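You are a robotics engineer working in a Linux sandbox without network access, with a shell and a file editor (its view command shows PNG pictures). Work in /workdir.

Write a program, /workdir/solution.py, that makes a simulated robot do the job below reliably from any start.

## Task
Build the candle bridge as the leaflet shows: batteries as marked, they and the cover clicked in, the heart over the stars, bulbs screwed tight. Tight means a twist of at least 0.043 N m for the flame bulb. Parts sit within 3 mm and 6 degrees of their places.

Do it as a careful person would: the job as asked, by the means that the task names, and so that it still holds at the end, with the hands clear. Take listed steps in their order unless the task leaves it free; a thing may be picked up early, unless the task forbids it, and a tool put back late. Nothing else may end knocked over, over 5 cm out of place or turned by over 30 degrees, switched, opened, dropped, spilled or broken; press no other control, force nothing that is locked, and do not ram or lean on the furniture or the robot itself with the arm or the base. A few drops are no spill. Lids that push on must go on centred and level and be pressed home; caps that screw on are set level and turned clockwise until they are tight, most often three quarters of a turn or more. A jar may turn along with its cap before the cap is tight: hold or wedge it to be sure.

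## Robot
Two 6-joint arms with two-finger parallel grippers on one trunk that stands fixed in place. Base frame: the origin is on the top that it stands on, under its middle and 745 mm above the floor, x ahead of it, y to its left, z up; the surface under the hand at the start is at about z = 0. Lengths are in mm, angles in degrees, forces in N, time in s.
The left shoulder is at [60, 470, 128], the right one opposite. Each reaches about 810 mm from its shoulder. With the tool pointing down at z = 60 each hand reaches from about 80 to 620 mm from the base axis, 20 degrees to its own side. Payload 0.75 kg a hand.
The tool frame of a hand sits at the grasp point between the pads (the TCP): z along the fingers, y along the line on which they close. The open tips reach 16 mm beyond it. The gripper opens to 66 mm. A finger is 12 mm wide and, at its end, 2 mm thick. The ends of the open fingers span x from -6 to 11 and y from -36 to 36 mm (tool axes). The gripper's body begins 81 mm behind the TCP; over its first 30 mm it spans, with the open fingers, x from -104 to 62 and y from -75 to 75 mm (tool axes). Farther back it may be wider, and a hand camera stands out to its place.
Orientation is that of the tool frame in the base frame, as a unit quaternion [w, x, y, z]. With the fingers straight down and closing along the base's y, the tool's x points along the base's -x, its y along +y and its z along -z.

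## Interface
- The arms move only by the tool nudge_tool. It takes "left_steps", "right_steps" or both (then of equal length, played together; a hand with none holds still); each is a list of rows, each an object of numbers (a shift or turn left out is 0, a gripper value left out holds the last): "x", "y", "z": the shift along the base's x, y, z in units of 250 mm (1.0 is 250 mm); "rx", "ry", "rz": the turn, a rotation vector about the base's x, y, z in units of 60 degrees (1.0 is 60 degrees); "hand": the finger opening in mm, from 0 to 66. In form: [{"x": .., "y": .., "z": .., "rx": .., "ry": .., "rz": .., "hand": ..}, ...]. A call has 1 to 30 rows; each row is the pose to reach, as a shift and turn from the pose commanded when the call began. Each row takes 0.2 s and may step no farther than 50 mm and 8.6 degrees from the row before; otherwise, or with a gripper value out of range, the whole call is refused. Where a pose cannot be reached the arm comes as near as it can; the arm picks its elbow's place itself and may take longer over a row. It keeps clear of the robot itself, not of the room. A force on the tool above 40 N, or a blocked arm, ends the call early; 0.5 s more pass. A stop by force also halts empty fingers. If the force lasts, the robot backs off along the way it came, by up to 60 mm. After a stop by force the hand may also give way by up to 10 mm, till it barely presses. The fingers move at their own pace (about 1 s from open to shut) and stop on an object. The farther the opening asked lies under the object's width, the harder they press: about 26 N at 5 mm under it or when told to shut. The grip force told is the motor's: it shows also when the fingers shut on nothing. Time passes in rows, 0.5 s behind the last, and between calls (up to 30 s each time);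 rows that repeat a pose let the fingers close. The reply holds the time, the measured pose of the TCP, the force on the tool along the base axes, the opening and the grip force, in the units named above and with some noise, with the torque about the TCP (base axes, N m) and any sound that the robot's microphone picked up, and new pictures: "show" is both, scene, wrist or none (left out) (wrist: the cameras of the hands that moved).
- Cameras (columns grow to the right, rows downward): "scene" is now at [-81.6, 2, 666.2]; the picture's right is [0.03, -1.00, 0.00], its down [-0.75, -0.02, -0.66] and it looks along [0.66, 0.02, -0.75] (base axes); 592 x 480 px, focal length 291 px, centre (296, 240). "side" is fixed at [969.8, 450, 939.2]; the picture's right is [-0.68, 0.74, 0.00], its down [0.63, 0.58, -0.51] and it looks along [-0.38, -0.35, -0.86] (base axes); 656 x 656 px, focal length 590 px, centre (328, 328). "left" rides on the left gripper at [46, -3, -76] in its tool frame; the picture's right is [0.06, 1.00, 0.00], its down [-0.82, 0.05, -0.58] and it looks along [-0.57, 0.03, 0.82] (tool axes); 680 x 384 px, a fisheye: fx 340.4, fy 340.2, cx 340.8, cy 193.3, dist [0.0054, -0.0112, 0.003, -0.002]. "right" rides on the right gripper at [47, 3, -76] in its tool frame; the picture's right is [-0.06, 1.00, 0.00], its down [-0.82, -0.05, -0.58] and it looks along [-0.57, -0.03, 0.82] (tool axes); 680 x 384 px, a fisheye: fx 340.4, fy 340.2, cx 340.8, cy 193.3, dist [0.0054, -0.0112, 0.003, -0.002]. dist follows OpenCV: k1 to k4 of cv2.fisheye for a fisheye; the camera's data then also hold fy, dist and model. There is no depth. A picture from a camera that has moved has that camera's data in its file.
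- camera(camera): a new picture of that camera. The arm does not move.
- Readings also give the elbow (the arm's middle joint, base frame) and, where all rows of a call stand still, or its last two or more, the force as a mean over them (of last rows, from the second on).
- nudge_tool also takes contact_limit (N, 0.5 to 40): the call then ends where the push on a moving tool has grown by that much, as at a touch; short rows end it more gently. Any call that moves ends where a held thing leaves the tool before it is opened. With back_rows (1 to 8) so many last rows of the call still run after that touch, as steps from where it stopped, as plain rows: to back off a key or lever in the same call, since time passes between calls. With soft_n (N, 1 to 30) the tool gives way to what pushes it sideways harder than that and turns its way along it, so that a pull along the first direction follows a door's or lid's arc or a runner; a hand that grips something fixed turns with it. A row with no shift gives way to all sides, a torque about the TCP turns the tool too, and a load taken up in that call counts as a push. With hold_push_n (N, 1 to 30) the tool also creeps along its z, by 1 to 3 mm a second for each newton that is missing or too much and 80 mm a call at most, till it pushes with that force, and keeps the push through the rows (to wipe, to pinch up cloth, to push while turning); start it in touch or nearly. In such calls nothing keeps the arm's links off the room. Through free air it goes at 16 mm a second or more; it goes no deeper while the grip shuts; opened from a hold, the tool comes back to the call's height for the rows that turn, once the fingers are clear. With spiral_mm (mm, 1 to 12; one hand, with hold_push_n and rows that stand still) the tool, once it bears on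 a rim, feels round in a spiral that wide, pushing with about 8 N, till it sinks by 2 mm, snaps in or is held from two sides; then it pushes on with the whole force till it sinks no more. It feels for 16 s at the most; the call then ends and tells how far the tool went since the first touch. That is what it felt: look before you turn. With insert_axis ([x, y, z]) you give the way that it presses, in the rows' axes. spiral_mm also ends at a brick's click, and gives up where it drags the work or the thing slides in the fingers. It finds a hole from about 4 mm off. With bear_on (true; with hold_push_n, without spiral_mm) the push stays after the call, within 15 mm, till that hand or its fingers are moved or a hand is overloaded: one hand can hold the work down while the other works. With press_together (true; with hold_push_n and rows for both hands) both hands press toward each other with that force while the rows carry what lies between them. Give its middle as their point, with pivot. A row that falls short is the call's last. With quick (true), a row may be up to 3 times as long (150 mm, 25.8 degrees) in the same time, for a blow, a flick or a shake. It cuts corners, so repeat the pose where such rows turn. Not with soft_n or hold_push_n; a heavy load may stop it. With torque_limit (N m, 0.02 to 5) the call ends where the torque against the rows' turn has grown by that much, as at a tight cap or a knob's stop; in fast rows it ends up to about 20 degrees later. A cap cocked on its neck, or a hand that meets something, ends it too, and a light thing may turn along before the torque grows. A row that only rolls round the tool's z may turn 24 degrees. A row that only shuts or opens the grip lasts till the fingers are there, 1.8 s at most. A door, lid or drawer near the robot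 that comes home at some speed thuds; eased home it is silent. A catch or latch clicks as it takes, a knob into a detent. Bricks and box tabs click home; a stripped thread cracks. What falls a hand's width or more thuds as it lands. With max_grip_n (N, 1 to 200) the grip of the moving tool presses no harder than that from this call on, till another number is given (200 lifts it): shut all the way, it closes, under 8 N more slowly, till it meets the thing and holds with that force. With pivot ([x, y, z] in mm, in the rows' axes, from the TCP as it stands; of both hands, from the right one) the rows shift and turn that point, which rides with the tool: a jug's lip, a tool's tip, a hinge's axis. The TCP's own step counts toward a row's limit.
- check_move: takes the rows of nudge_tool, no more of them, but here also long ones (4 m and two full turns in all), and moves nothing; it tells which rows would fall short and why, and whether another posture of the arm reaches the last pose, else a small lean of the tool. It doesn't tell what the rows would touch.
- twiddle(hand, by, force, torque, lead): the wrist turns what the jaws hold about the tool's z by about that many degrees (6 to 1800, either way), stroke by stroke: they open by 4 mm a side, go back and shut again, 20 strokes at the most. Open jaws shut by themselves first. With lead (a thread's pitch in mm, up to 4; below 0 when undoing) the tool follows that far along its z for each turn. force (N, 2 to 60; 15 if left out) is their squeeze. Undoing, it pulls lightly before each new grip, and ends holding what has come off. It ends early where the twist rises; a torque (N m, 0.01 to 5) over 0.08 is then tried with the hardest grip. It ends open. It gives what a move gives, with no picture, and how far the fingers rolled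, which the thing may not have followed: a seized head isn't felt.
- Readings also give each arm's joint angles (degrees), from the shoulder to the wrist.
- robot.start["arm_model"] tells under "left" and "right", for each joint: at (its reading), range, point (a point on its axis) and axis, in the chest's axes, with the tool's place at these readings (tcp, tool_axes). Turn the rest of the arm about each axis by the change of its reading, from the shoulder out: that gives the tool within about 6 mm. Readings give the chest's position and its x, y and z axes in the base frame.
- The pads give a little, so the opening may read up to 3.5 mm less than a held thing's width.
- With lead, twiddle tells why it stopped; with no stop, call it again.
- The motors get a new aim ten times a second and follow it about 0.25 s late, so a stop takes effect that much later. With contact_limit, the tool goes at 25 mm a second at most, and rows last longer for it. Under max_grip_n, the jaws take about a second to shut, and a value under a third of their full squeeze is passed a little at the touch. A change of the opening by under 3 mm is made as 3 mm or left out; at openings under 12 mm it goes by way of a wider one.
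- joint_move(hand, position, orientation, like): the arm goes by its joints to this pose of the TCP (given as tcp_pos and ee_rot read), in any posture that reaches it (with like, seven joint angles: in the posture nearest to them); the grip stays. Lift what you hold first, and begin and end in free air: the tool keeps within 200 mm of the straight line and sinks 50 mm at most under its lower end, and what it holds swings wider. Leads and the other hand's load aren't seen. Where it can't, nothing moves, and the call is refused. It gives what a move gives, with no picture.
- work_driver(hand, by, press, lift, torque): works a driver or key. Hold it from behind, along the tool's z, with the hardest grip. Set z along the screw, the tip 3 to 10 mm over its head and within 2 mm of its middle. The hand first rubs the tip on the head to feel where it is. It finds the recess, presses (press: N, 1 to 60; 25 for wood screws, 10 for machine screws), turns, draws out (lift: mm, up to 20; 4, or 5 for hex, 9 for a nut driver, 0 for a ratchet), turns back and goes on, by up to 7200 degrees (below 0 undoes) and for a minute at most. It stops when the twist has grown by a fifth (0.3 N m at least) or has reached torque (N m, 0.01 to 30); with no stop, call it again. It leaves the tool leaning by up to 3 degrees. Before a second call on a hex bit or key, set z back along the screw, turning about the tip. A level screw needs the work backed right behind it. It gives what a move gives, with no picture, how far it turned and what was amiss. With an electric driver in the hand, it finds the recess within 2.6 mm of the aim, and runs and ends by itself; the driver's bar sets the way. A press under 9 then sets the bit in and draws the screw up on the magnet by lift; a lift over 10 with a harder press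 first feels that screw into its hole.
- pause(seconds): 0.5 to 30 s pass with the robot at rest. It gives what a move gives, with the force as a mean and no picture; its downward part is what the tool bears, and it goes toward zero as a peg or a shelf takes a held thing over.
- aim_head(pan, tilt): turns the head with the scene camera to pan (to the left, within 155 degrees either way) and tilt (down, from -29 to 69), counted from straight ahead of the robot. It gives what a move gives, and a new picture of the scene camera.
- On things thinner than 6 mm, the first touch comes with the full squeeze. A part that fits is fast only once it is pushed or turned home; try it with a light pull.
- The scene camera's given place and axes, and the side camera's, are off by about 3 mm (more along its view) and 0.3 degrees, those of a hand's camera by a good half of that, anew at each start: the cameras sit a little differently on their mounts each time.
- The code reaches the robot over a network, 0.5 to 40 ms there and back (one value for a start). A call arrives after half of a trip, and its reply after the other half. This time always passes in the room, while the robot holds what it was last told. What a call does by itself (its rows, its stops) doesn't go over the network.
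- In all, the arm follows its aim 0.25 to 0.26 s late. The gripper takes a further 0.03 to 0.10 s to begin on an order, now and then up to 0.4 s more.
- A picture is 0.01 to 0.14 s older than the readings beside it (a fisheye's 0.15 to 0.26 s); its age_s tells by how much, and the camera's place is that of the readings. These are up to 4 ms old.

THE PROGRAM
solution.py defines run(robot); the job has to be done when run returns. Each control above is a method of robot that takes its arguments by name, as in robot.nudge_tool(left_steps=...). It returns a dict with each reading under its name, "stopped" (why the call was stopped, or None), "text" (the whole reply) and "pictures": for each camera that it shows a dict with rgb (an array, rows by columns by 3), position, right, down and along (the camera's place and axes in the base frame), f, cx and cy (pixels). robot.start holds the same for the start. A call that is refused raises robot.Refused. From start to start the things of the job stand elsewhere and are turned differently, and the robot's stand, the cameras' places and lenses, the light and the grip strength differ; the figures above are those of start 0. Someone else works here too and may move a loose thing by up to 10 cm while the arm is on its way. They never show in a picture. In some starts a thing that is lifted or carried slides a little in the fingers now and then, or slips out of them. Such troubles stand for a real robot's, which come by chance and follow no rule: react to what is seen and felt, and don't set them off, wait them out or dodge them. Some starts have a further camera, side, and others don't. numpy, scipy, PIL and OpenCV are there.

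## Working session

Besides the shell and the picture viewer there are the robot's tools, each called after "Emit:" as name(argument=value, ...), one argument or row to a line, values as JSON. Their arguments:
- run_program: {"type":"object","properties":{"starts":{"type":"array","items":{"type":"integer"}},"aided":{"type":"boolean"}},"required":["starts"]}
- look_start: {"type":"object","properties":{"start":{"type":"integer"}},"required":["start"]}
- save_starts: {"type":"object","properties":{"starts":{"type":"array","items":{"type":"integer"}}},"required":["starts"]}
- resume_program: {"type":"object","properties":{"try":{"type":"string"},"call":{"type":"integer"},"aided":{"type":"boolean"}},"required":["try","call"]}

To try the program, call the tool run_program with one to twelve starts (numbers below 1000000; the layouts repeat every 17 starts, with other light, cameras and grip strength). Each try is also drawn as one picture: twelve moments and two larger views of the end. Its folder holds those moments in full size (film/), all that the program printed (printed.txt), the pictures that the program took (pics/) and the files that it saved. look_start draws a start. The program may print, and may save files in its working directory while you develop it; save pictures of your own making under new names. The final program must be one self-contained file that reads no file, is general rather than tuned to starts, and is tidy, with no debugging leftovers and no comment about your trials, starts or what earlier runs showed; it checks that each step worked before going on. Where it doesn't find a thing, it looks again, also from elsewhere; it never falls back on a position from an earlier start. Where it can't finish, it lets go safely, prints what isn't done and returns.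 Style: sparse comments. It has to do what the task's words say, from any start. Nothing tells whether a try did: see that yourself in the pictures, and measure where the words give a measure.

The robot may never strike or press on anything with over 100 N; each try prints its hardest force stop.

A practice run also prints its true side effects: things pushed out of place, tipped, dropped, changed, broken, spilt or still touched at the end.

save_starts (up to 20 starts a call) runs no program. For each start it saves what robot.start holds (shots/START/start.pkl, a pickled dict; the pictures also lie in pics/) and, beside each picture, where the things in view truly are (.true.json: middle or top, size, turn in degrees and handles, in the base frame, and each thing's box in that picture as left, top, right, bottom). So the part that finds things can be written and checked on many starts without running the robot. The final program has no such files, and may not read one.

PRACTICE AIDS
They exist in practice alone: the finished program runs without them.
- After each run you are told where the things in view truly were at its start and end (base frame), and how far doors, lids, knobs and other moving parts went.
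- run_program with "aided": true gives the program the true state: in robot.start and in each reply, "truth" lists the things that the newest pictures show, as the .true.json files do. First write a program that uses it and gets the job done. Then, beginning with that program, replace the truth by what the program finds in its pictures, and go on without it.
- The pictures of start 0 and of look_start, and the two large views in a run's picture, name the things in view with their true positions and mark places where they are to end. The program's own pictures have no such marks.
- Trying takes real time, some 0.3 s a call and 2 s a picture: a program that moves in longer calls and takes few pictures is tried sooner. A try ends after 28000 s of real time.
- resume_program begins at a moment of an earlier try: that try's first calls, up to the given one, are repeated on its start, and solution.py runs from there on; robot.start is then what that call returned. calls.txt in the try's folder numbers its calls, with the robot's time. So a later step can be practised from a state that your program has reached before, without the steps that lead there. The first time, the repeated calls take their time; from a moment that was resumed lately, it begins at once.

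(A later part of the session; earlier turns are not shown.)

```bash
cd /workdir; cat src/40_arm.py src/35_find.py
```

```text
# ---------------------------------------------------------------- arms

UPPER, FORE, HAND, BEND, STRETCH = 305.85, 300., 199.9, 11.227, 600.
JOINT_LOW, JOINT_HIGH = np.array([-120, -70, 14, -170, 8, -171]), np.array([120, 68, 160, 170, 123, 171])
MOUNTS = {'left': at(46.6, -2.65, -76.1) @ turn([-28.06, -26.42, 83.62]),
          'right': at(46.9, 2.45, -76.3) @ turn([-26.9, -28.45, 90.22])}
WANDER = np.array([1.2, 1.2, 1.2, .3, .3, .3])
STILL = np.array([.025, .12, .12, .08, .08, .12])
SOFTNESS = np.array([0, 12., 14., 40., 40., 0]) / 1000
OPEN = 66.
UPPER_ARM = upper_arm_shape()


def links(q):
    """Frames at the elbow, the wrist and the grasp point, from the shoulder."""
    elbow = turn(Z * q[0]) @ turn(Y * (q[1] + BEND)) @ at(z=UPPER)
    wrist = elbow @ turn(Y * (q[2] - BEND)) @ at(z=FORE)
    return elbow, wrist, wrist @ turn(Z * q[3]) @ turn(Y * q[4]) @ turn(Z * q[5]) @ at(z=HAND)


def joints(T):
    w = carry(T, -Z * HAND)
    d = np.clip(norm(w), 100, UPPER + FORE - .01)
    shoulder = angle_between(w, Z) - np.arccos((d * d + UPPER ** 2 - FORE ** 2) / (2 * d * UPPER)) / RAD - BEND
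    elbow = 180 - np.arccos((UPPER ** 2 + FORE ** 2 - d * d) / (2 * UPPER * FORE)) / RAD + BEND
    M = (turn(Z * heading(w)) @ turn(Y * (shoulder + elbow))).T @ T
    return np.array([heading(w), shoulder, elbow, heading(M[:3, 2]), angle_between(M[:3, 2], Z),
                     heading((-M[2, 0], M[2, 1]))])


def jacobian(q):
    T = links(q)[2]
    return np.array([twist_between(T, links(q + d * 1e-3)[2]) * 1e3 for d in np.eye(6)]).T


def lag(q, way, weight=0.):
    """How far each joint's command must lead it, against weight and friction, when it moves that way."""
    elbow, wrist, tool = (pos(T) @ turn(Z * q[0])[:3, 0] for T in links(q))
    out = (elbow + wrist) / 2
    up = np.array([.17, -.5, .05, .13, .12, .15])
    down = -np.array([.17, .9 + .003 * out, .85, .13, .3, .15])
    return (up + down) / 2 + way * (up - down) / 2 + weight * jacobian(q)[2] * SOFTNESS


def eased(distance, angle, step):
    """Shares of a move that eases in and out, one for each row."""
    n = int(np.ceil(1.5 * max(distance / step, angle / min(6., step / 2), 1)))
    s = np.arange(1, n + 1) / n
    return s * s * (3 - 2 * s)


def line(A, B, step=30.):
    w = twist_between(A, B)
    return [twisted(A, w * s) for s in eased(norm(w[:3]), norm(w[3:]), step)]


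def skin(low, high, gap):
    """Points on the faces of a box."""
    grid = np.stack(np.meshgrid(*[np.linspace(a, b, int((b - a) / gap) + 2) for a, b in zip(low, high)]), -1)
    return grid[((grid == low) | (grid == high)).any(-1)]


BODY = [((-22, -76, -104), (22, 76, -78)), ((22, -13, -97), (63, 13, -75)), ((-106, -30, -148), (-30, 30, -100))]
BODY_POINTS = np.vstack([skin(*box, gap) for box, gap in zip(BODY, (13, 13, 20))])


def hand_shape(opening):
    s = finger_shape(opening).box((-38, -38, -240), (38, 38, -100))
    for box in BODY:
        s.box(*box)
    return s


def hand_points(opening):
    """Points on the hull of the gripper, in the tool frame."""
    slices = np.vstack(finger_shape(opening).corners).reshape(-1, 2, 4, 3)
    rims = np.concatenate([slices, (slices + slices[:, :, [1, 3, 0, 2]]) / 2], 2)
    return np.vstack([BODY_POINTS, np.linspace(rims[:, 0], rims[:, 1], 3, endpoint=False).reshape(-1, 3)])


class Arm:
    """One arm. Poses given to it and taken from it are true ones: it learns its own errors from its camera."""

    def __init__(self, robot, side):
        self.robot, self.side = robot, side
        start = robot.start
        self.base = at(*np.add(start['arm_model'][side]['point'][1], np.round(start['chest position'])))
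        self.mirror = np.array([-1, 1, 1, -1, 1, -1]) if side == 'left' else np.ones(6)
        # Joint offsets, the camera's place on its mount, and a twist for what these leave unexplained nearby.
        self.errors = np.zeros(18)
        self.covariance = np.diag(np.r_[1.5, 1.2, 1.5, 3, 2.5, 2.5, 1.6, 1.6, 1.6, .15, .15, .15, WANDER] ** 2)
        self.q = self.command = self.held = self.dropped = self.stopped = self.view = None
        self.span, self.snapped = 0., False
        self.take(start)
        self.rest()

    # ---- state

    def take(self, reply):
        w, x, y, z = reply[self.side + '_ee_rot']
        T = at(*reply[self.side + '_tcp_pos'])
        T[:3, :3] = Rotation.from_quat([x, y, z, w]).as_matrix()
        q = np.delete(reply[self.side + '_joint angles'], 2) * self.mirror
        sureness = np.array([.5, .5, .5, .9, .9, .9])
        J, miss = jacobian(q) * sureness[:, None], twist_between(self.base @ links(q)[2], T) * sureness
        q = q + np.linalg.solve(J.T @ J + np.eye(6), J.T @ miss)
        if self.q is not None:
            w = twist_between(links(self.q)[2], links(q)[2])
            keep = np.r_[np.ones(12), np.full(6, np.exp(-(norm(w[:3]) + 2 * norm(w[3:])) / 400))]
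            self.errors *= keep
            self.covariance *= np.outer(keep, keep)
            self.covariance[12:, 12:] += np.diag(WANDER ** 2 * (1.01 - keep[12:] ** 2))
        self.q, self.reply, self.opening = q, reply, reply[self.side + '_opening']
        self.snapped |= any(sound in str(reply.get('heard')) for sound in ('snap', 'click'))

    def _tool(self, errors):
        return twisted(self.base @ links(self.q + errors[:6])[2], errors[12:])

    def _camera(self, errors):
        return self._tool(errors) @ twisted(MOUNTS[self.side], errors[6:12])

    @property
    def pose(self):
        return self._tool(self.errors)

    @property
    def mount(self):
        return twisted(MOUNTS[self.side], self.errors[6:12])

    @property
    def weight(self):
        return self.held.weight if self.held else 0.

    @property
    def twist(self):
        """The torque with which the roll joint turns clockwise, its own friction included."""
        return -float(self.pose[:3, 2] @ self.reply[self.side + '_torque'])

    def bearing(self, point):
        return heading(point - pos(self.base))

    def joints_for(self, T):
        return joints(inv(self.base) @ twisted(T, -self.errors[12:])) - self.errors[:6]

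    def stretch(self, T):
        """The distance from shoulder to wrist, as the motors would read it, or in truth if that is more."""
        true = norm(carry(T, -Z * HAND) - pos(self.base))
        return max(true, norm(pos(links(self.joints_for(T))[1])))

    def reaches(self, T, spare=0.):
        q, play = self.joints_for(T), max(-spare / 2, 0)
        return (self.stretch(T) <= STRETCH - spare
                and bool(np.all((q > JOINT_LOW - play) & (q < JOINT_HIGH + play))))

    def within(self, T, spare=6.):
        """T, drawn toward the shoulder and turned as far as the joints require."""
        for _ in range(6):
            over = self.stretch(T) - STRETCH + spare
            if over > 0:
                T = shifted(T, unit((pos(self.base) - carry(T, -Z * HAND)) * (1, 1, 0)) * (over + .5))
        q = self.joints_for(T)
        return T @ inv(links(q)[2]) @ links(np.clip(q, JOINT_LOW + 1, JOINT_HIGH - 1))[2]

    def hull(self, T, opening=None, load=True):
        """Centres and radii of balls that stand for the forearm, the gripper and what it holds."""
        elbow, wrist, _ = (pos(self.base @ frame) for frame in links(joints(inv(self.base) @ T)))
        arm = np.vstack([np.linspace(elbow, wrist, 8), np.linspace(wrist, carry(T, -Z * 135), 3)[1:]])
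        hand = hand_points(self.opening if opening is None else opening)
        if self.held and load:
            hand = np.vstack([hand, carry(self.held.place, np.vstack(self.held.shape.corners))])
        return np.vstack([arm, carry(T, hand)]), np.r_[np.full(len(arm), 38.), np.zeros(len(hand))]

    def elbow_room(self, T, points):
        q = joints(inv(self.base) @ T)
        return UPPER_ARM.gap(carry(inv(self.base @ turn(Z * q[0]) @ turn(Y * q[1])), points)).min()

    # ---- seeing

    def look(self):
        picture = self.robot.camera(camera=self.side)['pictures'][self.side]
        view = View(picture)
        view.pose, self.view = self._camera(self.errors), view
        view.blocker = Shape().add(finger_shape(self.opening), inv(self.mount))
        view.slopes_of_camera = np.array([twist_between(view.pose, self._camera(self.errors + d * 1e-3)) * 1e3
                                          for d in np.eye(18)]).T
        J = view.slopes_of_camera
        view.doubt = np.linalg.cholesky(J @ self.covariance @ J.T + np.diag([.2, .2, .2, .06, .06, .06]) ** 2)
        return view

    def learn(self, fit):
        """Takes in what a fit has shown about the camera's pose."""
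        view = fit.view
        after = np.linalg.inv(np.eye(len(fit.z)) + fit.information)[:6, :6]
        gain = self.covariance @ view.slopes_of_camera.T @ np.linalg.inv(view.doubt.T)
        self.errors = self.errors + gain @ fit.z[:6]
        self.covariance = self.covariance - gain @ (np.eye(6) - after) @ gain.T
        view.pose, view.doubt = self._camera(self.errors), np.zeros((6, 0))
        return view.pose @ inv(fit.camera) @ fit.pose

    def find_fingertips(self):
        """Measures where the camera sits on the hand, from the open fingers in its picture."""
        view = self.look()
        view.pose, view.blocker = self.mount, Shape()
        view.doubt = np.linalg.cholesky(self.covariance[6:12, 6:12])
        fit = Fit(view, fingertip_shape(self.opening), np.eye(4), np.zeros((6, 0)))
        if fit.good(.75):
            view.slopes_of_camera = np.eye(18)[6:12]
            self.learn(fit)

    # ---- moving

    def _rows(self, commands, hand):
        rows, last = [], self.command
        for command in commands:
            w = twist_between(last, command)
            n = int(np.ceil(max(norm(w[:3]) / 48, norm(w[3:]) / 8.3, 1e-6)))
            rows += [twisted(last, w * (k + 1) / n) for k in range(n)]
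            last = command
        for i in range(0, len(rows), 20 if len(rows) > 30 else 30):
            part = rows[i:i + (20 if len(rows) > 30 else 30)]
            steps = [dict(zip(('x', 'y', 'z', 'rx', 'ry', 'rz'),
                              map(float, twist_between(self.command, row) / (250, 250, 250, 60, 60, 60))))
                     for row in part]
            yield part[-1], [dict(step, hand=float(hand)) for step in steps] if hand is not None else steps

    def _lead(self, q, way):
        return self.base @ links(q + lag(q, way, self.weight))[2]

    def rest(self):
        """Lets the arm rest where it is, with no push. This also makes its command known again."""
        self.command = self._lead(self.q, 0)
        x, y, z, w = Rotation.from_matrix(self.command[:3, :3]).as_quat().tolist()
        self.take(self.robot.joint_move(hand=self.side, position=pos(self.command).tolist(), orientation=[w, x, y, z],
                                        like=list(self.reply[self.side + '_joint angles'])))

    def send(self, commands, hand=None, **options):
        """Plays raw commands; tells whether they ran to their end."""
        for end, steps in self._rows(commands, hand):
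            self.take(self.robot.nudge_tool(**{self.side + '_steps': steps}, **options))
            self.stopped = self.reply['stopped']
            if self.stopped:
                self.rest()
            else:
                self.command = end
            if hand is None and self.held and (self.opening < self.span - 3 or 'left the' in (self.stopped or '')):
                self.dropped = self.let_go()
                raise Trouble(f'the {self.dropped.kind} slipped out')
            if self.stopped:
                return False
        return True

    def follow(self, poses):
        """Passes through the poses, one a row, each joint led by its lag; the move may end in touch."""
        commands, last, way = [], self.q, np.zeros(6)
        for q in map(self.joints_for, poses):
            moves = abs(q - last) > STILL
            way, last = np.where(moves, np.sign(q - last), way), np.where(moves, q, last)
            commands.append(self._lead(q, way))
        return self.send(commands + commands[-1:] * 2)

    def glide(self, goal, step):
        return self.follow(line(self.pose, goal, step))

    def go(self, goal, step=30.):
        """A straight move through free air."""
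        if not self.glide(goal, step):
            raise Trouble(f'the {self.side} arm was stopped on its way')

    def swing(self, A, B, step):
        """Poses from A to B with all joints turning evenly."""
        a, b = (joints(inv(self.base) @ T) for T in (A, B))
        return [self.base @ links(a + s * (b - a))[2] for s in eased(norm(pos(B) - pos(A)), abs(b - a).max(), step)]

    def settle(self, T, across=.4, upright=1.5, tries=10):
        """Homes in on T through free air; joints that are in place are left idle in their play."""
        goal = self.joints_for(T)
        for _ in range(tries):
            miss = twist_between(self.pose, T)
            if norm(miss[:2]) < across and abs(miss[2]) < upright and norm(miss[3:]) < across + .15:
                return True
            need = goal - self.q
            way = np.sign(need) * (abs(need) > STILL)
            lead = joints(inv(self.base) @ self.command) - self.q
            edge = lag(goal, .85 * way, self.weight)
            lead = edge + way * np.clip(way * (lead - edge), 0, .5)
            if not self.send([self.base @ links(np.where(way, goal, self.q) + lead)[2]] * 3):
                raise Trouble(f'the {self.side} arm was stopped on its way')
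        return False

    def bear(self, T, force, rows=3):
        """Pushes straight down with about that force from T, or falls through to where the push is spent."""
        q = self.joints_for(T)
        way = np.sign(np.linalg.lstsq(jacobian(q), -np.eye(6)[2], rcond=None)[0]) * (0, 1, 1, 0, 1, 0)
        goal = self.base @ links(q + lag(q, way, self.weight - force))[2]
        return self.send(line(self.command, goal, 8.) + [goal] * rows)

    def roll(self, angle):
        """Turns the last joint alone, clockwise for a hand that points down."""
        parts = int(abs(angle) // 90) + 1
        return self.send([self.command @ turn(Z * angle * min(k + 1, parts) / parts) for k in range(parts + 1)])

    def fingers(self, opening, **options):
        self.send([self.command] * 3, opening, **options)

    def let_go(self):
        thing, self.held = self.held, None
        thing.put(None, thing.pose)
        return thing
# ---------------------------------------------------------------- finding things by colour

# For each thing: a colour, and the height, length and width of the patch that has it.
PATCHES = {'plinth': ('red', 30, 336, 90), 'tray': ('green', 8, 340, 250), 'leaflet': ('pale', 0, 188, 420),
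           'battery': ('blue', 13, 36, 26), 'cover': ('grey', 6, 190, 60), 'arch': ('gold', 183, 16, 16),
           'ring': ('gold', 6, 34, 34), 'sleeve': ('white', 30, 30, 30), 'bulb': ('gold', 22, 24, 24),
           'fallen sleeve': ('white', 11, 65, 22), 'fallen bulb': ('gold', 10, 36, 19)}
# The pose of each small thing over the ground under its patch.
RESTS = {'battery': at(z=13), 'cover': at(z=4), 'arch': at(z=18.5), 'ring': at(), 'sleeve': at(), 'bulb': at(),
         'fallen sleeve': at(-32.5, 0, 10.9) @ turn(Y * 90), 'fallen bulb': at(-25, 0, 9.7) @ turn(Y * 90)}


def coloured(log, name):
    """Which pixels (log R, G, B) have a thing's colour."""
    warm, yellow, light = log[..., 0] - log[..., 1], log[..., 1] - log[..., 2], log.mean(-1)
    return {'red': (warm > .48) & (yellow < .62 * warm),
            'green': (warm < .01) & (yellow > .08) & (yellow < .5),
            'blue': (warm < .04) & (yellow < -.04),
            'gold': (yellow > .6) & (warm < .8 * yellow),
            'grey': (abs(warm - .07) < .08) & (abs(yellow - .08) < .11) & (light > 3.7) & (light < 4.9),
            'pale': (abs(warm - .07) < .09) & (yellow < .28) & (yellow > .03),
            'white': (abs(warm - .07) < .09) & (yellow < .28) & (yellow > .03) & (light > 4.6)}[name]


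def scan(view, kind, yaws, xs, ys, count=1, ground=None, cell=4.):
    """The level poses at which a thing's patch best covers its colour, each with how well it does."""
    colour, height, long, wide = PATCHES[kind]
    points = np.stack(np.meshgrid(np.arange(*xs, cell), np.arange(*ys, cell), [height]), -1)[:, :, 0]
    if ground:
        points[..., 2] += ground(points)
    mask = coloured(view.sample(view.log, view.project(points)), colour)
    mask[mask] = view.clear(carry(inv(view.pose), points[mask]))
    r = int(np.hypot(long, wide) / 2 / cell) + 6
    grid = np.stack(np.meshgrid(*[np.arange(-r, r + 1) * cell] * 2), -1)
    scores = []
    for yaw in yaws:
        out = (abs(grid @ turn(Z * yaw)[:2, :2]) - (long / 2, wide / 2)).max(-1)
        kernel = (out < 0) / (out < 0).sum() - .25 * ((out >= 0) & (out < 20)) / ((out >= 0) & (out < 20)).sum()
        scores.append(cv2.filter2D(mask.astype(np.float32), -1, kernel, borderType=cv2.BORDER_CONSTANT))
    scores, found = np.array(scores), []
    for _ in range(count):
        k, *i = np.unravel_index(scores.argmax(), scores.shape)
        point = points[tuple(i)]
        found.append((flat(*point - Z * height, yaws[k]), scores[k][tuple(i)]))
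        scores[:, np.linalg.norm((points - point)[..., :2], axis=-1) < wide] = 0
    return found


def contrast(view, mix, T, these, those):
    """How much more of a mix of colours some points of a thing show than others."""
    tints = []
    for points in (carry(T, these), carry(T, those)):
        points = points[view.clear(carry(inv(view.pose), points))]
        if not len(points):
            raise Trouble('a marking is hidden')
        tints.append(np.median(view.sample(view.log, view.project(points)[None])[0] @ MIXES[mix]))
    return tints[0] - tints[1]


def lattice(xs, ys, zs):
    return np.stack(np.meshgrid(xs, ys, zs), -1).reshape(-1, 3)
```

```bash
cd /workdir; cat dev/devlib.py; cat tmp/exp.py; cat dev/build.sh dev/go.sh dev/n.sh
```

```text
import contextlib as _ctx, pickle, time, sys as _sys, copyreg as _copyreg, traceback as _tb
np.set_printoptions(precision=1, suppress=True, linewidth=200)
_LOG = open('notes.txt', 'w')
_R = [None]; _BASE = [0]; _AIDED = [False]; _JOB = [None]; _VERB = [True]
def say(*a):
    print(*a, file=_LOG); _LOG.flush()
def ncall(): return _BASE[0] + _R[0].n
def _who(k=2, n=3):
    out = []
    f = _sys._getframe(k)
    while f and len(out) < n:
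        name = f.f_code.co_name
        if not name.startswith('_') and name not in ('run', 'attempt', '<lambda>', '<genexpr>', '<listcomp>', 'wrapped'): out.append(name)
        f = f.f_back
    return '<'.join(out)
def state(arm, tag=''):
    r = arm.reply; T = arm.pose
    say(ncall(), tag, arm.side[0], pos(T), 'F', np.array(r.get(arm.side + '_mean force', r[arm.side + '_wrist_force'])), 'tq %.2f' % arm.twist, 'open', arm.opening,
        ('held ' + str(pos(arm.held.pose))) if arm.held else '', arm.stopped or '', r.get('heard') or '')
def truth(robot, name=None):
    r = robot.camera(camera='side' if 'side' in robot.start['pictures'] else 'scene')
    return [(t['name'], t['centre'], t['yaw'], t['tilt']) for t in r.get('truth', []) if name is None or name in t['name']]
_nfit = [0]
_fit_init = Fit.__init__
def _logged_fit(self, view, shape, pose, slack, camera=True, search=True):
    _fit_init(self, view, shape, pose, slack, camera, search)
    _nfit[0] += 1
    im = (255 * (view.rgb[:, :, ::-1] / 255.) ** .75).astype(np.uint8); im = cv2.resize(im, None, fx=2, fy=2, interpolation=cv2.INTER_CUBIC)
    q, out, kind, _ = self._edges(self.z)
    if len(q) >= 4:
        off, sure = self._offsets(q, out, kind, 2.5)
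        for u, ok in zip(view.pixels(q), (sure > .3) & (abs(off) < 1.2)):
            cv2.circle(im, tuple(int(v) for v in np.round(((u + .5) * 2 - .5) * 8)), 8, (0, 255, 0) if ok else (0, 0, 255), -1, cv2.LINE_AA, 3)
    text = '%d %s %d/%d' % (_nfit[0], _who(2, 3), self.matched, self.seen)
    cv2.putText(im, text, (5, im.shape[0] - 10), 0, .8, (255, 255, 255), 2)
    cv2.imwrite('fit%03d.jpg' % _nfit[0], im, [1, 80])
    say(ncall(), '   fit', text, 'sc %.2f' % self.scatter, 'moved', twist_between(pose, self.pose), *(('cam', twist_between(view.pose, self.camera)) if self.k else ()))
Fit.__init__ = _logged_fit

def _wrap(cls, name, after):
    f = getattr(cls, name)
    def wrapped(self, *a, **k):
        r = f(self, *a, **k); after(self, r, *a, **k); return r
    setattr(cls, name, wrapped)
_wrap(Arm, 'follow', lambda s, r, poses: state(s, '%s miss %s' % (_who(3, 3), twist_between(poses[-1], s.pose)[:3])))
_wrap(Arm, 'settle', lambda s, r, T, *a, **k: state(s, 'settle %s %s' % (r, twist_between(T, s.pose))))
_wrap(Arm, 'bear', lambda s, r, T, force, *a, **k: state(s, 'bear %s' % force))
_wrap(Arm, 'fingers', lambda s, r, o, **k: state(s, 'fingers %s' % o))
_wrap(Arm, 'roll', lambda s, r, a, **k: say(ncall(), 'roll %.1f twist %.3f' % (a, s.twist), pos(s.pose), s.opening, s.stopped or ''))
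_wrap(Bench, 'choose', lambda s, r, arm, *a, **k: say(ncall(), 'choose', _who(3, 2), r.keywords if isinstance(r, partial) else pos(r) if np.ndim(r) == 2 else np.array(r)))
_wrap(Job, 'offset', lambda s, r, arm, thing, *a: say(ncall(), 'OFFSET', thing.kind, r))
_contrast = contrast
def contrast(*a):
    r = _contrast(*a); say(ncall(), 'CONTRAST', _who(2, 2), '%.2f' % r); return r
_take = Arm.take
def _logged_take(self, reply):
    _take(self, reply)
    if reply.get('heard') and _R[0]: say(ncall(), 'HEARD', reply['heard'])
    if reply.get('stopped') and _R[0]: say(ncall(), 'STOPPED', reply['stopped'], reply[self.side + '_wrist_force'])
Arm.take = _logged_take
_trouble_init = Trouble.__init__
def _logged_trouble(self, *a):
    _trouble_init(self, *a); say(ncall(), 'TROUBLE', _who(2, 4), *a)
Trouble.__init__ = _logged_trouble

_OURS = ('Job', 'Arm', 'Thing', 'Shape', 'View')
class _P(pickle.Pickler):
    def persistent_id(self, o):
        return o.__name__ if isinstance(o, type) and o.__name__ in _OURS else None
    def reducer_override(self, o):
        if type(o).__name__ in _OURS:
            d = dict(o.__dict__)
            if 'robot' in d: d['robot'] = None
            if type(o).__name__ == 'View': d.update(rgb=np.zeros(o.rgb.shape, np.uint8), log=None, _slopes={})
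            if type(o).__name__ == 'Arm': d['reply'] = {k: v for k, v in o.reply.items() if k != 'pictures'}
            return (_copyreg._reconstructor, (type(o), object, None), d)
        return NotImplemented
class _U(pickle.Unpickler):
    def persistent_load(self, n): return globals()[n]
def save(job, name):
    job._call = ncall()
    with open(name.replace(' ', '_') + '.ckpt', 'wb') as f: _P(f).dump(job)
    say('CHECKPOINT', name, 'call', ncall(), 't', max(job.left.reply['t'], job.right.reply['t']), 'cpu %.0f' % time.process_time())
def load(robot, path):
    job = _U(open('/workdir/runs/' + path.replace(' ', '_') + '.ckpt', 'rb')).load(); job.robot = job.left.robot = job.right.robot = robot
    _BASE[0] = job._call
    for t in job.things:
        make = {'ring': ring_shape, 'sleeve': sleeve_shape, 'bulb': bulb_shape, 'battery': cell_shape, 'arch': arch_shape}.get(t.kind)
        if make: t.shape = make()
    return job
def begin(robot):
    _AIDED[0] = 'truth' in robot.start
    _R[0] = _Logged(robot)
    return _R[0]

_attempt = Job.attempt
def drive(robot, resume=None, until=None, skip=()):
    """resume = 'RUN/step done last'"""
    robot = begin(robot)
    job = load(robot, resume) if resume else Job(robot)
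    _JOB[0] = job
    todo = resume is None
    try:
        for name, step in job.steps():
            if not todo:
                todo = name == resume.split('/')[1]
                continue
            if any(name.startswith(s) for s in skip): continue
            say('STEP', name)
            if not job.attempt(name, step):
                say('GAVE UP', name); print('GAVE UP', name)
                job.finish()
                return
            if not name.startswith('clearing'): save(job, name)
            if name == until: break
        else: job.finish()
        say('DONE'); print('DONE', ncall())
    except Exception:
        say(_tb.format_exc()); print(_tb.format_exc()[-400:])


_PLAN = {}; _STEP = [None]; _NF = [0]
def drops(robot, plan, resume=None, until=None, skip=('tightening', 'last look'), only=None):
    """plan: step name -> list of (nth carrying move, share of it) to choose from; the fingers open there once."""
    seed = int(abs(np.sum(robot.start['right_tcp_pos']) * 10 + robot.start['pictures'].get('scene', {'rgb': np.zeros(1)})['rgb'].sum())) % 100000
    rng = np.random.default_rng(seed)
    for k, v in plan.items():
        c = v[rng.integers(len(v))]
        if c: _PLAN[k] = c
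    send = Arm.send
    def dropping(self, commands, hand=None, **o):
        c = _PLAN.get(_STEP[0])
        if c and self.held and hand is None and 'follow' in _who(2, 1):
            _NF[0] += 1
            if _NF[0] == c[0]:
                del _PLAN[_STEP[0]]
                k = max(1, int(c[1] * (len(commands) - 2)))
                commands = (commands + commands[-1:] * 4)[:k + 4]
                parts = list(Arm._rows(self, commands, None))
                if len(parts) == 1:
                    end, steps = parts[0]
                    steps = [dict(s, hand=self.span + 9.) if n >= len(steps) - 4 else s for n, s in enumerate(steps)]
                    self.take(self.robot.nudge_tool(**{self.side + '_steps': steps})); self.rest()
                    say(ncall(), 'DEVDROP', _STEP[0], c, pos(self.held.pose))
                    self.fingers(0); self.dropped = self.let_go()
                    raise Trouble('the thing slipped out')
        return send(self, commands, hand, **o)
    Arm.send = dropping
    robot = begin(robot)
    job = load(robot, resume) if resume else Job(robot)
    todo = resume is None; res = []
    try:
        for name, step in job.steps():
            if not todo:
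                todo = name == resume.split('/')[1]
                continue
            if any(name.startswith(s) for s in skip) or only and name not in only: continue
            say('STEP', name); _STEP[0] = name; _NF[0] = 0; c = _PLAN.get(name)
            with _ctx.redirect_stdout(_LOG): ok = job.attempt(name, step, 6)
            if c or not ok: res.append('%s%s %s' % (name, c or '', 'ok' if ok else 'LOST'))
            if not ok:
                say('GAVE UP', name)
                if _AIDED[0]: say('TRUTH', [t for t in truth(robot) if name.split()[0][:4] in t[0] or 'cell' in t[0]])
                if name in ('survey', 'plinth', 'markings', 'heart', 'arch'): break
                job.finish()
            save(job, name)
            if name == until: break
        job.finish()
    except Exception:
        say(_tb.format_exc()); print(_tb.format_exc()[-300:])
    say('RESULT', res); print(sum('ok' in r for r in res), 'ok;', [r for r in res if 'LOST' in r])
def run(robot):
    any_ = [(1, .8), (2, .2), (2, .5), (2, .8), (3, .9)]
    drops(robot, {'battery 1': any_, 'battery 2': any_, 'battery 3': any_, 'cover': any_, 'arch': any_}, until='arch')
#!/bin/bash
# build.sh            -> final solution;  build.sh exp.py -> library + logger + experiment
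cd /workdir
out=solution.py; : > $out
for f in src/*.py; do cat $f >> $out; printf '\n\n' >> $out; done
if [ -n "$1" ]; then cat dev/logger.py dev/devlib.py $1 >> $out; else python3 - <<'P'
s=open('/workdir/solution.py').read().rstrip('\n')+'\n'; open('/workdir/solution.py','w').write(s)
P
fi
python3 -m py_compile $out && echo built
#!/bin/bash
# go.sh "kwargs for drive"  -> builds a dev solution
cd /workdir; echo "def run(robot): drive(robot, $1)" > tmp/exp.py; dev/build.sh tmp/exp.py
#!/bin/bash
# n.sh RUN [from-pattern] [to-pattern] [width]
sed -n "/${2:-.}/,/${3:-ZZZZ}/p" /workdir/runs/$1/notes.txt | sed -E 's/\[ +/[/g; s/ +/ /g; s/ \]/]/g' | cut -c1-${4:-190}
```

```bash
cd /workdir; grep -n -E "DEVDROP|GAVE UP|TROUBLE|STOPPED|STEP" runs/032_start4/notes.txt | sed -E 's/\[ +/[/g; s/ +/ /g' | cut -c1-170 | head -90
```

```text
1:STEP survey
13:STEP making room
15:STEP plinth
39:STEP markings
48:STEP battery 1
62:50 DEVDROP battery 1 (2, 0.8) [322.5 -5. 102.3]
64:51 TROUBLE dropping<follow<travel<fit_cell the thing slipped out
87:61 TROUBLE choose<posture<fit_cell<drops the right arm finds no posture for it
110:70 TROUBLE need<grasp<relay<fit_cell the battery is not where it was
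129:80 TROUBLE need<locate<fit_cell<drops the battery is not where it was
149:90 TROUBLE need<locate<fit_cell<drops the battery is not where it was
170:98 TROUBLE choose<posture<fit_cell<drops the right arm finds no posture for it
178:103 TROUBLE need<grasp<relay<fit_cell the battery is not where it was
184:108 TROUBLE choose<posture<fit_cell<drops the right arm finds no posture for it
192:113 TROUBLE need<grasp<relay<fit_cell the battery is not where it was
194:GAVE UP battery 1
197:STEP battery 2
210:132 DEVDROP battery 2 (1, 0.8) [523. -193.2 52.5]
212:133 TROUBLE dropping<follow<glide<go the thing slipped out
247:STEP battery 3
261:181 DEVDROP battery 3 (1, 0.8) [595.4 -190.6 53.4]
263:182 TROUBLE dropping<follow<glide<go the thing slipped out
297:STEP cover
342:283 TROUBLE fit_cover<drops<<module> the cover did not click in
377:337 TROUBLE fit_cover<drops<<module> the cover did not click in
412:391 STOPPED stopped in row 3 (right hand): the force on the tool passed its limit at 40 N (the readings are from after the stop); the commanded pose is now the measur
414:392 TROUBLE fit_cover<drops<<module> the cover did not click in
453:450 STOPPED stopped in row 4 (right hand): the force on the tool passed its limit at 40 N (the readings are from after the stop); the commanded pose is now the measur
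455:451 TROUBLE fit_cover<drops<<module> the cover did not click in
492:505 TROUBLE fit_cover<drops<<module> the cover did not click in
529:559 TROUBLE fit_cover<drops<<module> the cover did not click in
531:GAVE UP cover
534:566 STOPPED stopped in row 7 (right hand): the force on the tool passed its limit at 44 N (the readings are from after the stop); the commanded pose is now the measur
536:567 TROUBLE travel<set_back<finish<drops the right arm was stopped on its way
541:575 STOPPED stopped in row 8 (right hand): the force on the tool passed its limit at 42 N (the readings are from after the stop); the commanded pose is now the measur
543:576 TROUBLE travel<set_back<finish<drops the right arm was stopped on its way
557:STEP heart
636:636 TROUBLE choose<overlook<search<locate the right arm finds no posture for it
644:638 TROUBLE search<locate<face_heart<drops the arch is nowhere to be seen
722:680 TROUBLE choose<overlook<search<locate the right arm finds no posture for it
730:682 TROUBLE search<locate<face_heart<drops the arch is nowhere to be seen
808:724 TROUBLE choose<overlook<search<locate the right arm finds no posture for it
816:726 TROUBLE search<locate<face_heart<drops the arch is nowhere to be seen
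899:770 TROUBLE choose<overlook<search<locate the right arm finds no posture for it
907:772 TROUBLE search<locate<face_heart<drops the arch is nowhere to be seen
986:814 TROUBLE choose<overlook<search<locate the right arm finds no posture for it
994:816 TROUBLE search<locate<face_heart<drops the arch is nowhere to be seen
1073:858 TROUBLE choose<overlook<search<locate the right arm finds no posture for it
1081:860 TROUBLE search<locate<face_heart<drops the arch is nowhere to be seen
1083:GAVE UP heart
```

View /workdir/runs/032_start4/film.png

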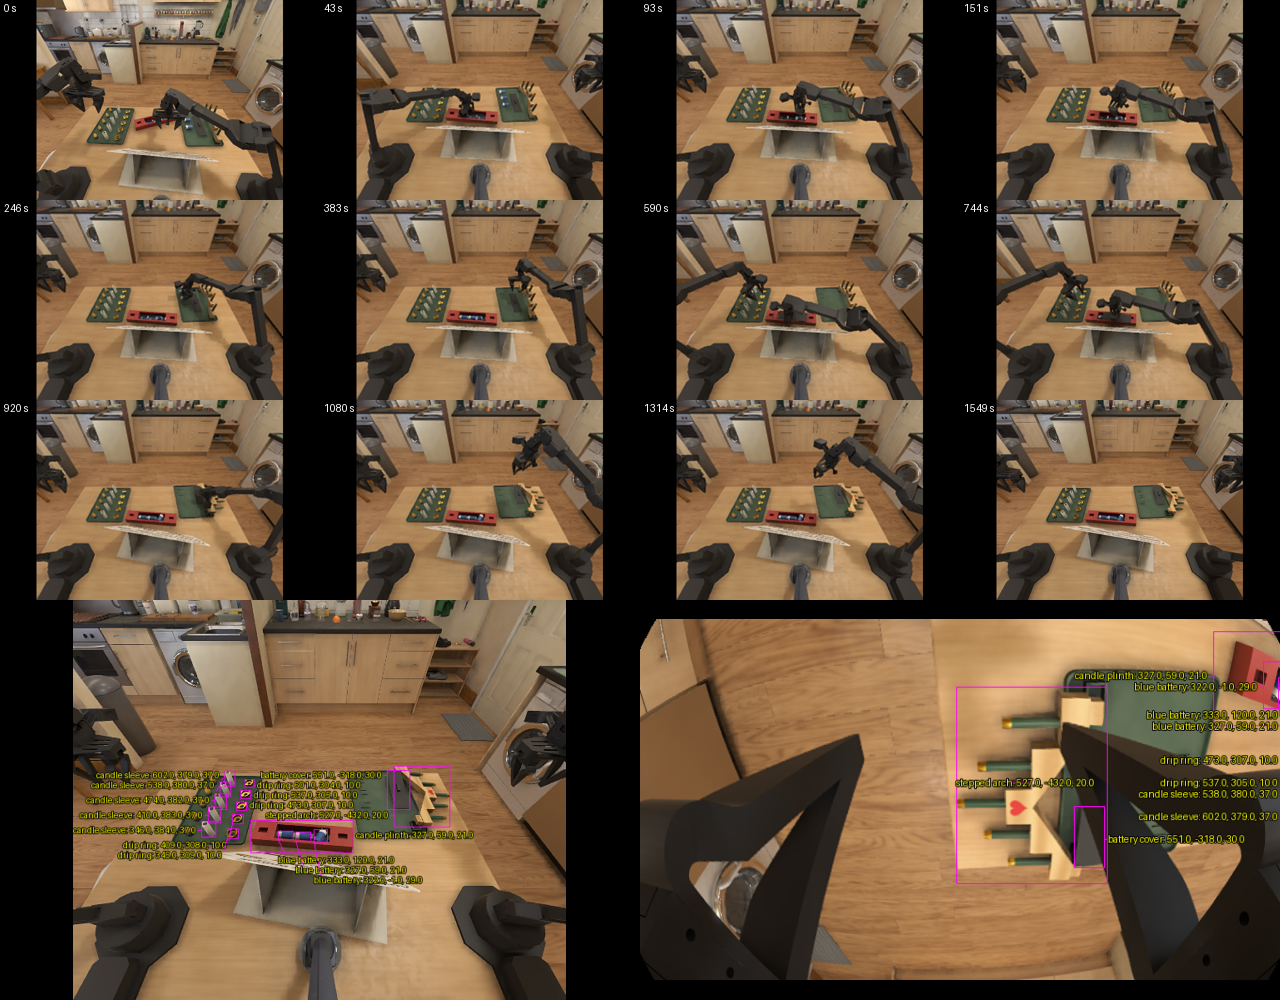

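```bash
cd /workdir; sed -n '48,112p;525,558p' runs/032_start4/notes.txt | sed -E 's/\[ +/[/g; s/ +/ /g; s/ \]/]/g' | cut -c1-200
```

```text
STEP battery 1
37 choose overlook<locate [92.6 0. 0.]
38 travel<overlook<locate miss [-0.4 1.2 1.3] r [452.8 -204.2 118.3] F [0.5 0.5 3.8] tq -0.00 open 65.9 
39 fit 13 fit<sight<locate 67/68 sc 0.25 moved [-0.2 -0.5 0. -0. -0. 1.2] cam [-0.1 -1.3 -3.3 0.9 0.5 -2.7]
39 CONTRAST fit_cell<drops 0.78
39 choose posture<fit_cell {'spin': 0, 'tilt': 0}
40 travel<grasp<fit_cell miss [-0.4 1.1 0.6] r [451.9 -191.9 64.1] F [0.2 0.2 3.3] tq -0.04 open 65.9 
41 fit 14 fit<sight<need 68/68 sc 0.30 moved [0. 0. -0. -0. -0. 0.1] cam [-0.5 -0.2 1. -0.1 -0.1 -0.1]
42 fingers 42 r [451.5 -192.2 64.1] F [0.2 0.6 3.3] tq -0.02 open 42.0 
44 settle True [1. 0.2 0. 0. 0. -0.] r [453.3 -192.8 63.5] F [9.2 6.9 -0.8] tq 0.02 open 42.0 
45 glide<go<grasp miss [0.2 0.4 0.9] r [452.5 -192.6 33.4] F [1. 0.3 3.5] tq 0.01 open 42.0 
46 settle True [0.2 0.4 0.7 0.1 -0.1 0.] r [452.6 -192.6 29.1] F [-2.4 -1.6 2.8] tq 0.02 open 42.0 
47 fingers 0 r [452.4 -192.6 27.9] F [-5.9 -4.2 2.4] tq 0.03 open 24.6 
48 glide<go<fit_cell miss [-0. -0.2 -0.6] r [452.3 -192.8 62.3] F [2. 1.4 -7.] tq -0.01 open 24.6 held [452.5 -195.7 51.4] 
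50 DEVDROP battery 1 (2, 0.8) [322.5 -5. 102.3]
51 fingers 0 r [322.7 -2.5 113.4] F [1.4 2.4 -0.8] tq -0.02 open 0.0 held [322.5 -5.4 102.5] 
51 TROUBLE dropping<follow<travel<fit_cell the thing slipped out
battery 1: the thing slipped out
53 fingers 30.6 r [321.9 -2.9 114.] F [-3.3 -5.9 -3.5] tq -0.03 open 30.9 
54 choose overlook<locate [86.6 0. 0.]
55 travel<overlook<locate miss [0.6 -0.5 -1.4] r [322.5 -16.2 127.6] F [9.6 16.7 0.7] tq -0.02 open 30.9 
56 fingers 66.0 r [321.8 -17.9 127.9] F [5.5 9.5 -1.3] tq -0.03 open 65.9 
57 fit 15 fit<sight<locate 22/68 sc 0.44 moved [-6.7 12.2 2.8 -2.1 0.1 -1.1] cam [1.3 -1.2 0.1 -0.2 0. -0.]
57 choose overlook<search [60.5 8. 0.]
58 travel<overlook<search miss [0.4 0.7 -0.5] r [314.8 -19.1 205.5] F [2.8 4.8 -3.] tq 0.01 open 65.9 
59 fit 16 recognise<search<locate 39/68 sc 0.43 moved [-3. -2. 3.9 -2.2 -0.8 3.8] cam [0.2 0.1 -0.3 0.1 -0.1 -0.1]
59 fit 17 recognise<search<locate 40/55 sc 0.47 moved [-2.5 -2.5 2.8 -0.1 -0. 5.1] cam [0. 0.2 -0.3 0. -0.1 -0.1]
59 fit 18 recognise<search<locate 39/68 sc 0.46 moved [-5.2 -23.8 0.1 -2.5 -0.9 5.] cam [-0.4 1.5 -0.6 0.7 -0.5 -0.1]
59 fit 19 recognise<search<locate 37/55 sc 0.46 moved [-4.5 -24.6 -0.6 -0.8 -0.3 2.7] cam [-0.5 1.6 -0.6 0.7 -0.5 -0.1]
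59 fit 20 recognise<search<locate 16/55 sc 0.52 moved [-10.8 14.2 3.5 0.3 -1. 4.3] cam [0.6 -0.7 0. -0.5 -0.1 -0.3]
59 fit 21 recognise<search<locate 12/34 sc 0.52 moved [-11.3 -1.9 -1.5 -0.2 1.2 -5.3] cam [0.1 0.3 -0.2 0.2 -0.6 -0.3]
59 fit 22 recognise<search<locate 42/68 sc 0.50 moved [-3.8 20.7 5.9 -1.7 -0.6 3.5] cam [0.8 -1.3 0. -0.5 0.2 -0.]
59 fit 23 recognise<search<locate 40/55 sc 0.46 moved [-3.2 20.8 3.7 -0.7 -0.3 4.9] cam [0.7 -1.3 0.2 -0.6 0.2 -0.1]
59 fit 24 recognise<search<locate 13/61 sc 0.45 moved [10.5 -11.2 -1.1 0.1 0.4 5.4] cam [-0.8 0.7 -0. 0.2 0.2 0.]
59 fit 25 recognise<search<locate 23/70 sc 0.58 moved [16.4 -14.7 -0.9 1.2 2.6 -2.2] cam [-1.2 0.9 -0.1 0.3 0.3 0.2]
59 choose overlook<locate [86.6 0. 0.]
60 travel<overlook<locate miss [0.2 0.4 1.5] r [319.3 -0.2 133.3] F [-7.5 -14.2 -3.8] tq -0.02 open 65.9 
61 fit 26 fit<sight<need 36/54 sc 0.40 moved [-0.3 -1.7 3.4 0.1 0.1 0.7] cam [-0.1 0.3 -0.3 0.1 -0.1 -0.]
61 CONTRAST fit_cell<drops 1.01
61 TROUBLE choose<posture<fit_cell<drops the right arm finds no posture for it
61 choose relay<fit_cell {'spin': 0, 'tilt': 0, 'lean': 0}
61 choose relay<fit_cell [425. -55. 13.]
61 choose overlook<locate [61.4 0. 0.]
62 travel<overlook<locate miss [-1. -0.5 -2.4] r [313.9 -1.6 132.9] F [9.1 16.4 0.7] tq 0.01 open 65.9 
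63 fit 27 fit<sight<locate 33/55 sc 0.51 moved [0.1 0.6 -1. -0.8 -0.3 0.7] cam [0.1 -0.3 0.2 -0.1 0.1 -0.]
63 choose overlook<search [61.4 8. 0.]
64 travel<overlook<search miss [-0.4 -0.8 -0.7] r [311.4 -8.9 205.3] F [8.9 17.1 5.1] tq -0.05 open 65.9 
65 fit 28 recognise<search<locate 39/55 sc 0.54 moved [0.2 -1.7 2.1 -0.4 -0.2 0.2] cam [0. 0.1 -0.2 0. 0. 0.]
65 fit 29 recognise<search<locate 41/68 sc 0.52 moved [0. 0.4 -0.1 -3.8 -1.6 0.6] cam [0.2 -0.1 -0. 0.1 0.1 0.]
65 fit 30 recognise<search<locate 37/55 sc 0.52 moved [-6. -25.2 0.4 -0.7 -0.3 9.8] cam [-0.4 1.3 -0.6 0.6 -0.4 -0.1]
65 fit 31 recognise<search<locate 34/66 sc 0.52 moved [-4.5 -0.2 -1.8 -1. -0. -16.7] cam [0.3 -0.1 0.1 0.1 -0.1 0.1]
65 fit 32 recognise<search<locate 21/54 sc 0.39 moved [-6.9 1. -1.1 0.5 -0. -16.6] cam [0.2 -0.1 0. 0. -0.2 -0.]
65 fit 33 recognise<search<locate 28/66 sc 0.46 moved [-0.9 -8.3 -2.9 1. 0.1 -15.8] cam [0. 0.3 0. 0.3 -0.1 0.1]
65 fit 34 recognise<search<locate 40/55 sc 0.56 moved [-10.6 19. 3.2 -0.6 -0.3 0.] cam [0.8 -0.9 0. -0.4 -0.1 -0.1]
65 fit 35 recognise<search<locate 39/68 sc 0.52 moved [-11. 19.8 3.2 -1.6 -0.7 -0.3] cam [0.8 -1. 0. -0.4 -0.1 -0.1]
65 fit 36 recognise<search<locate 15/55 sc 0.39 moved [3.7 20.5 5.6 0.3 0.2 -3.2] cam [0.4 -1. 0.1 -0.7 0.4 0.]
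65 fit 37 recognise<search<locate 14/64 sc 0.29 moved [3.5 20.3 5.8 1.6 1.3 -4.1] cam [0.3 -1. 0.1 -0.7 0.4 0.]
65 choose overlook<locate [61.4 0. 0.]
66 travel<overlook<locate miss [-0. -0.9 2.1] r [316.3 -3. 134.6] F [-7.2 -12.9 -2.8] tq -0.03 open 65.9 
67 fit 38 fit<sight<need 35/55 sc 0.56 moved [-0.8 1.6 1. -0.8 -0.3 1.1] cam [0.3 -0.2 -0. -0.1 0. -0.]
69 travel<grasp<relay miss [-1.4 -0.6 -2.8] r [319.5 5.3 76.9] F [-6. -12.1 -1.3] tq 0.04 open 65.9 
70 fit 39 fit<sight<need 16/57 sc 0.59 moved [-0.9 2.8 -6. -1.7 -0.7 5.8] cam [1.8 -1.8 0.4 -0.2 0.3 -0.1]
70 TROUBLE need<grasp<relay<fit_cell the battery is not where it was
battery 1: the battery is not where it was
73 glide<withdraw<recover miss [-0.1 0. -1.1] r [319. 5.6 99.8] F [1. 3.6 -5.4] tq -0.04 open 65.9 
556 bear 16 r [270. -23.7 62.6] F [-0.8 -6.7 13.] tq 0.02 open 10.9 held [322.2 21.8 57.4] 
557 bear 20 r [270. -23.6 62.7] F [-0.1 -2.8 18.4] tq 0.00 open 10.9 held [322.3 21.9 57.5] 
558 bear 24 r [270. -23.6 62.7] F [-3.9 -14.3 21.7] tq 0.03 open 10.9 held [322.2 22. 57.2] 
559 bear 28 r [270. -23.6 62.7] F [2.4 5.9 28.3] tq -0.07 open 10.9 held [322.3 21.9 57.5] 
559 TROUBLE fit_cover<drops<<module> the cover did not click in
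cover: the cover did not click in
GAVE UP cover
561 travel<park<set_back miss [-1.4 0.1 -0.] l [308.6 507.7 300.] F [6.3 0.5 3.1] tq -0.01 open 65.7 
563 glide<withdraw<set_back miss [-0.4 0.4 -2.] r [256.4 -60.5 84.5] F [7.1 21.5 -0.8] tq -0.02 open 10.9 held [308.7 -15. 79.3] 
566 STOPPED stopped in row 7 (right hand): the force on the tool passed its limit at 44 N (the readings are from after the stop); the commanded pose is now the measured one [1.8, 0.2, -1.5]
567 travel<set_back<finish miss [16.7 -7.3 90.4] r [549.9 -329.3 134.9] F [3.7 -0.9 -2.2] tq -0.11 open 11.1 held [497.2 -286.3 121.] stopped in row 7 (right hand): the force on the tool passed its li
567 TROUBLE travel<set_back<finish<drops the right arm was stopped on its way
570 glide<withdraw<recover miss [0.1 -0.1 0.] r [550. -329.4 159.1] F [1.7 0.6 -6.7] tq -0.04 open 11.1 held [497.3 -286.3 145.2] 
571 glide<withdraw<recover miss [-0.1 -0.1 -0.2] r [549.8 -329.5 182.9] F [2.8 0.9 -6.2] tq 0.06 open 11.1 held [497.1 -286.5 168.8] 
572 glide<withdraw<recover miss [-0.3 -0.2 -1.1] r [549.6 -329.7 205.7] F [2.4 0.7 -6.7] tq 0.02 open 11.1 held [496.9 -286.7 191.7] 
573 glide<withdraw<recover miss [-0.6 -0.2 -1.] r [549. -329.9 228.7] F [2.4 1.2 -6.3] tq 0.08 open 11.1 held [496.4 -286.7 214.9] 
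575 STOPPED stopped in row 8 (right hand): the force on the tool passed its limit at 42 N (the readings are from after the stop); the commanded pose is now the measured one [-1.2, 1.1, -2.5]
576 travel<set_back<finish miss [14.3 -0.7 78.] r [547.5 -322.7 122.5] F [1.2 1.2 -3.1] tq 0.10 open 11.1 held [493.9 -280.7 108.5] stopped in row 8 (right hand): the force on the tool passed its limi
576 TROUBLE travel<set_back<finish<drops the right arm was stopped on its way
579 glide<withdraw<recover miss [-0.5 1. -0.3] r [546.9 -321.6 146.4] F [1.9 1.1 -7.2] tq 0.06 open 11.1 held [493.3 -279.7 132.5] 
580 glide<withdraw<recover miss [-0.4 -0.4 -0.3] r [546.5 -322. 170.1] F [2.4 0.6 -6.6] tq 0.01 open 11.1 held [492.9 -280. 156.2] 
581 glide<withdraw<recover miss [-0.1 -0. -1.1] r [546.5 -322. 192.9] F [2.3 1. -6.8] tq 0.11 open 11.1 held [492.8 -280.1 179.1] 
582 glide<withdraw<recover miss [-0.1 0.4 -1.2] r [546.4 -321.6 215.8] F [1.9 1.1 -6.5] tq 0.08 open 10.9 held [492.7 -279.7 202.] 
584 travel<set_back<finish miss [0.6 1. 2.1] r [533.8 -321. 46.6] F [0.4 0.1 4.7] tq -0.08 open 10.9 held [481.6 -275.6 40.1] 
585 glide<set_back<finish miss [8.9 5.2 24.9] r [542.1 -316.8 39.4] F [-6.4 -0.1 22.8] tq 0.06 open 11.5 held [489.5 -272.4 30.] 
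587 fingers 24.5 r [543. -315.6 42.1] F [1.5 0.5 -0.] tq -0.07 open 24.2 
589 glide<withdraw<set_back miss [-0.3 -0. 0.2] r [542.8 -315.7 66.5] F [1.1 0.3 -7.2] tq 0.06 open 24.4 
590 glide<withdraw<set_back miss [0.4 0.3 0.4] r [543.2 -315.4 90.8] F [2.1 0.5 -6.7] tq 0.03 open 24.4 
591 glide<withdraw<set_back miss [-0.4 -0.3 -0.7] r [542.9 -315.7 114.2] F [1.8 0.8 -6.9] tq 0.06 open 24.4 
592 glide<withdraw<set_back miss [-0.1 0.5 0.1] r [542.7 -315.2 138.2] F [1.7 1.2 -6.7] tq 0.07 open 24.4 
595 travel<park<set_back miss [-1.4 -0.1 0.8] r [308.6 -507.7 300.8] F [6.8 -1. 4.] tq 0.03 open 24.4 
CHECKPOINT cover call 595 t 944.3 cpu 84
STEP heart
595 choose overlook<locate [-177.4 0. 0.]
```

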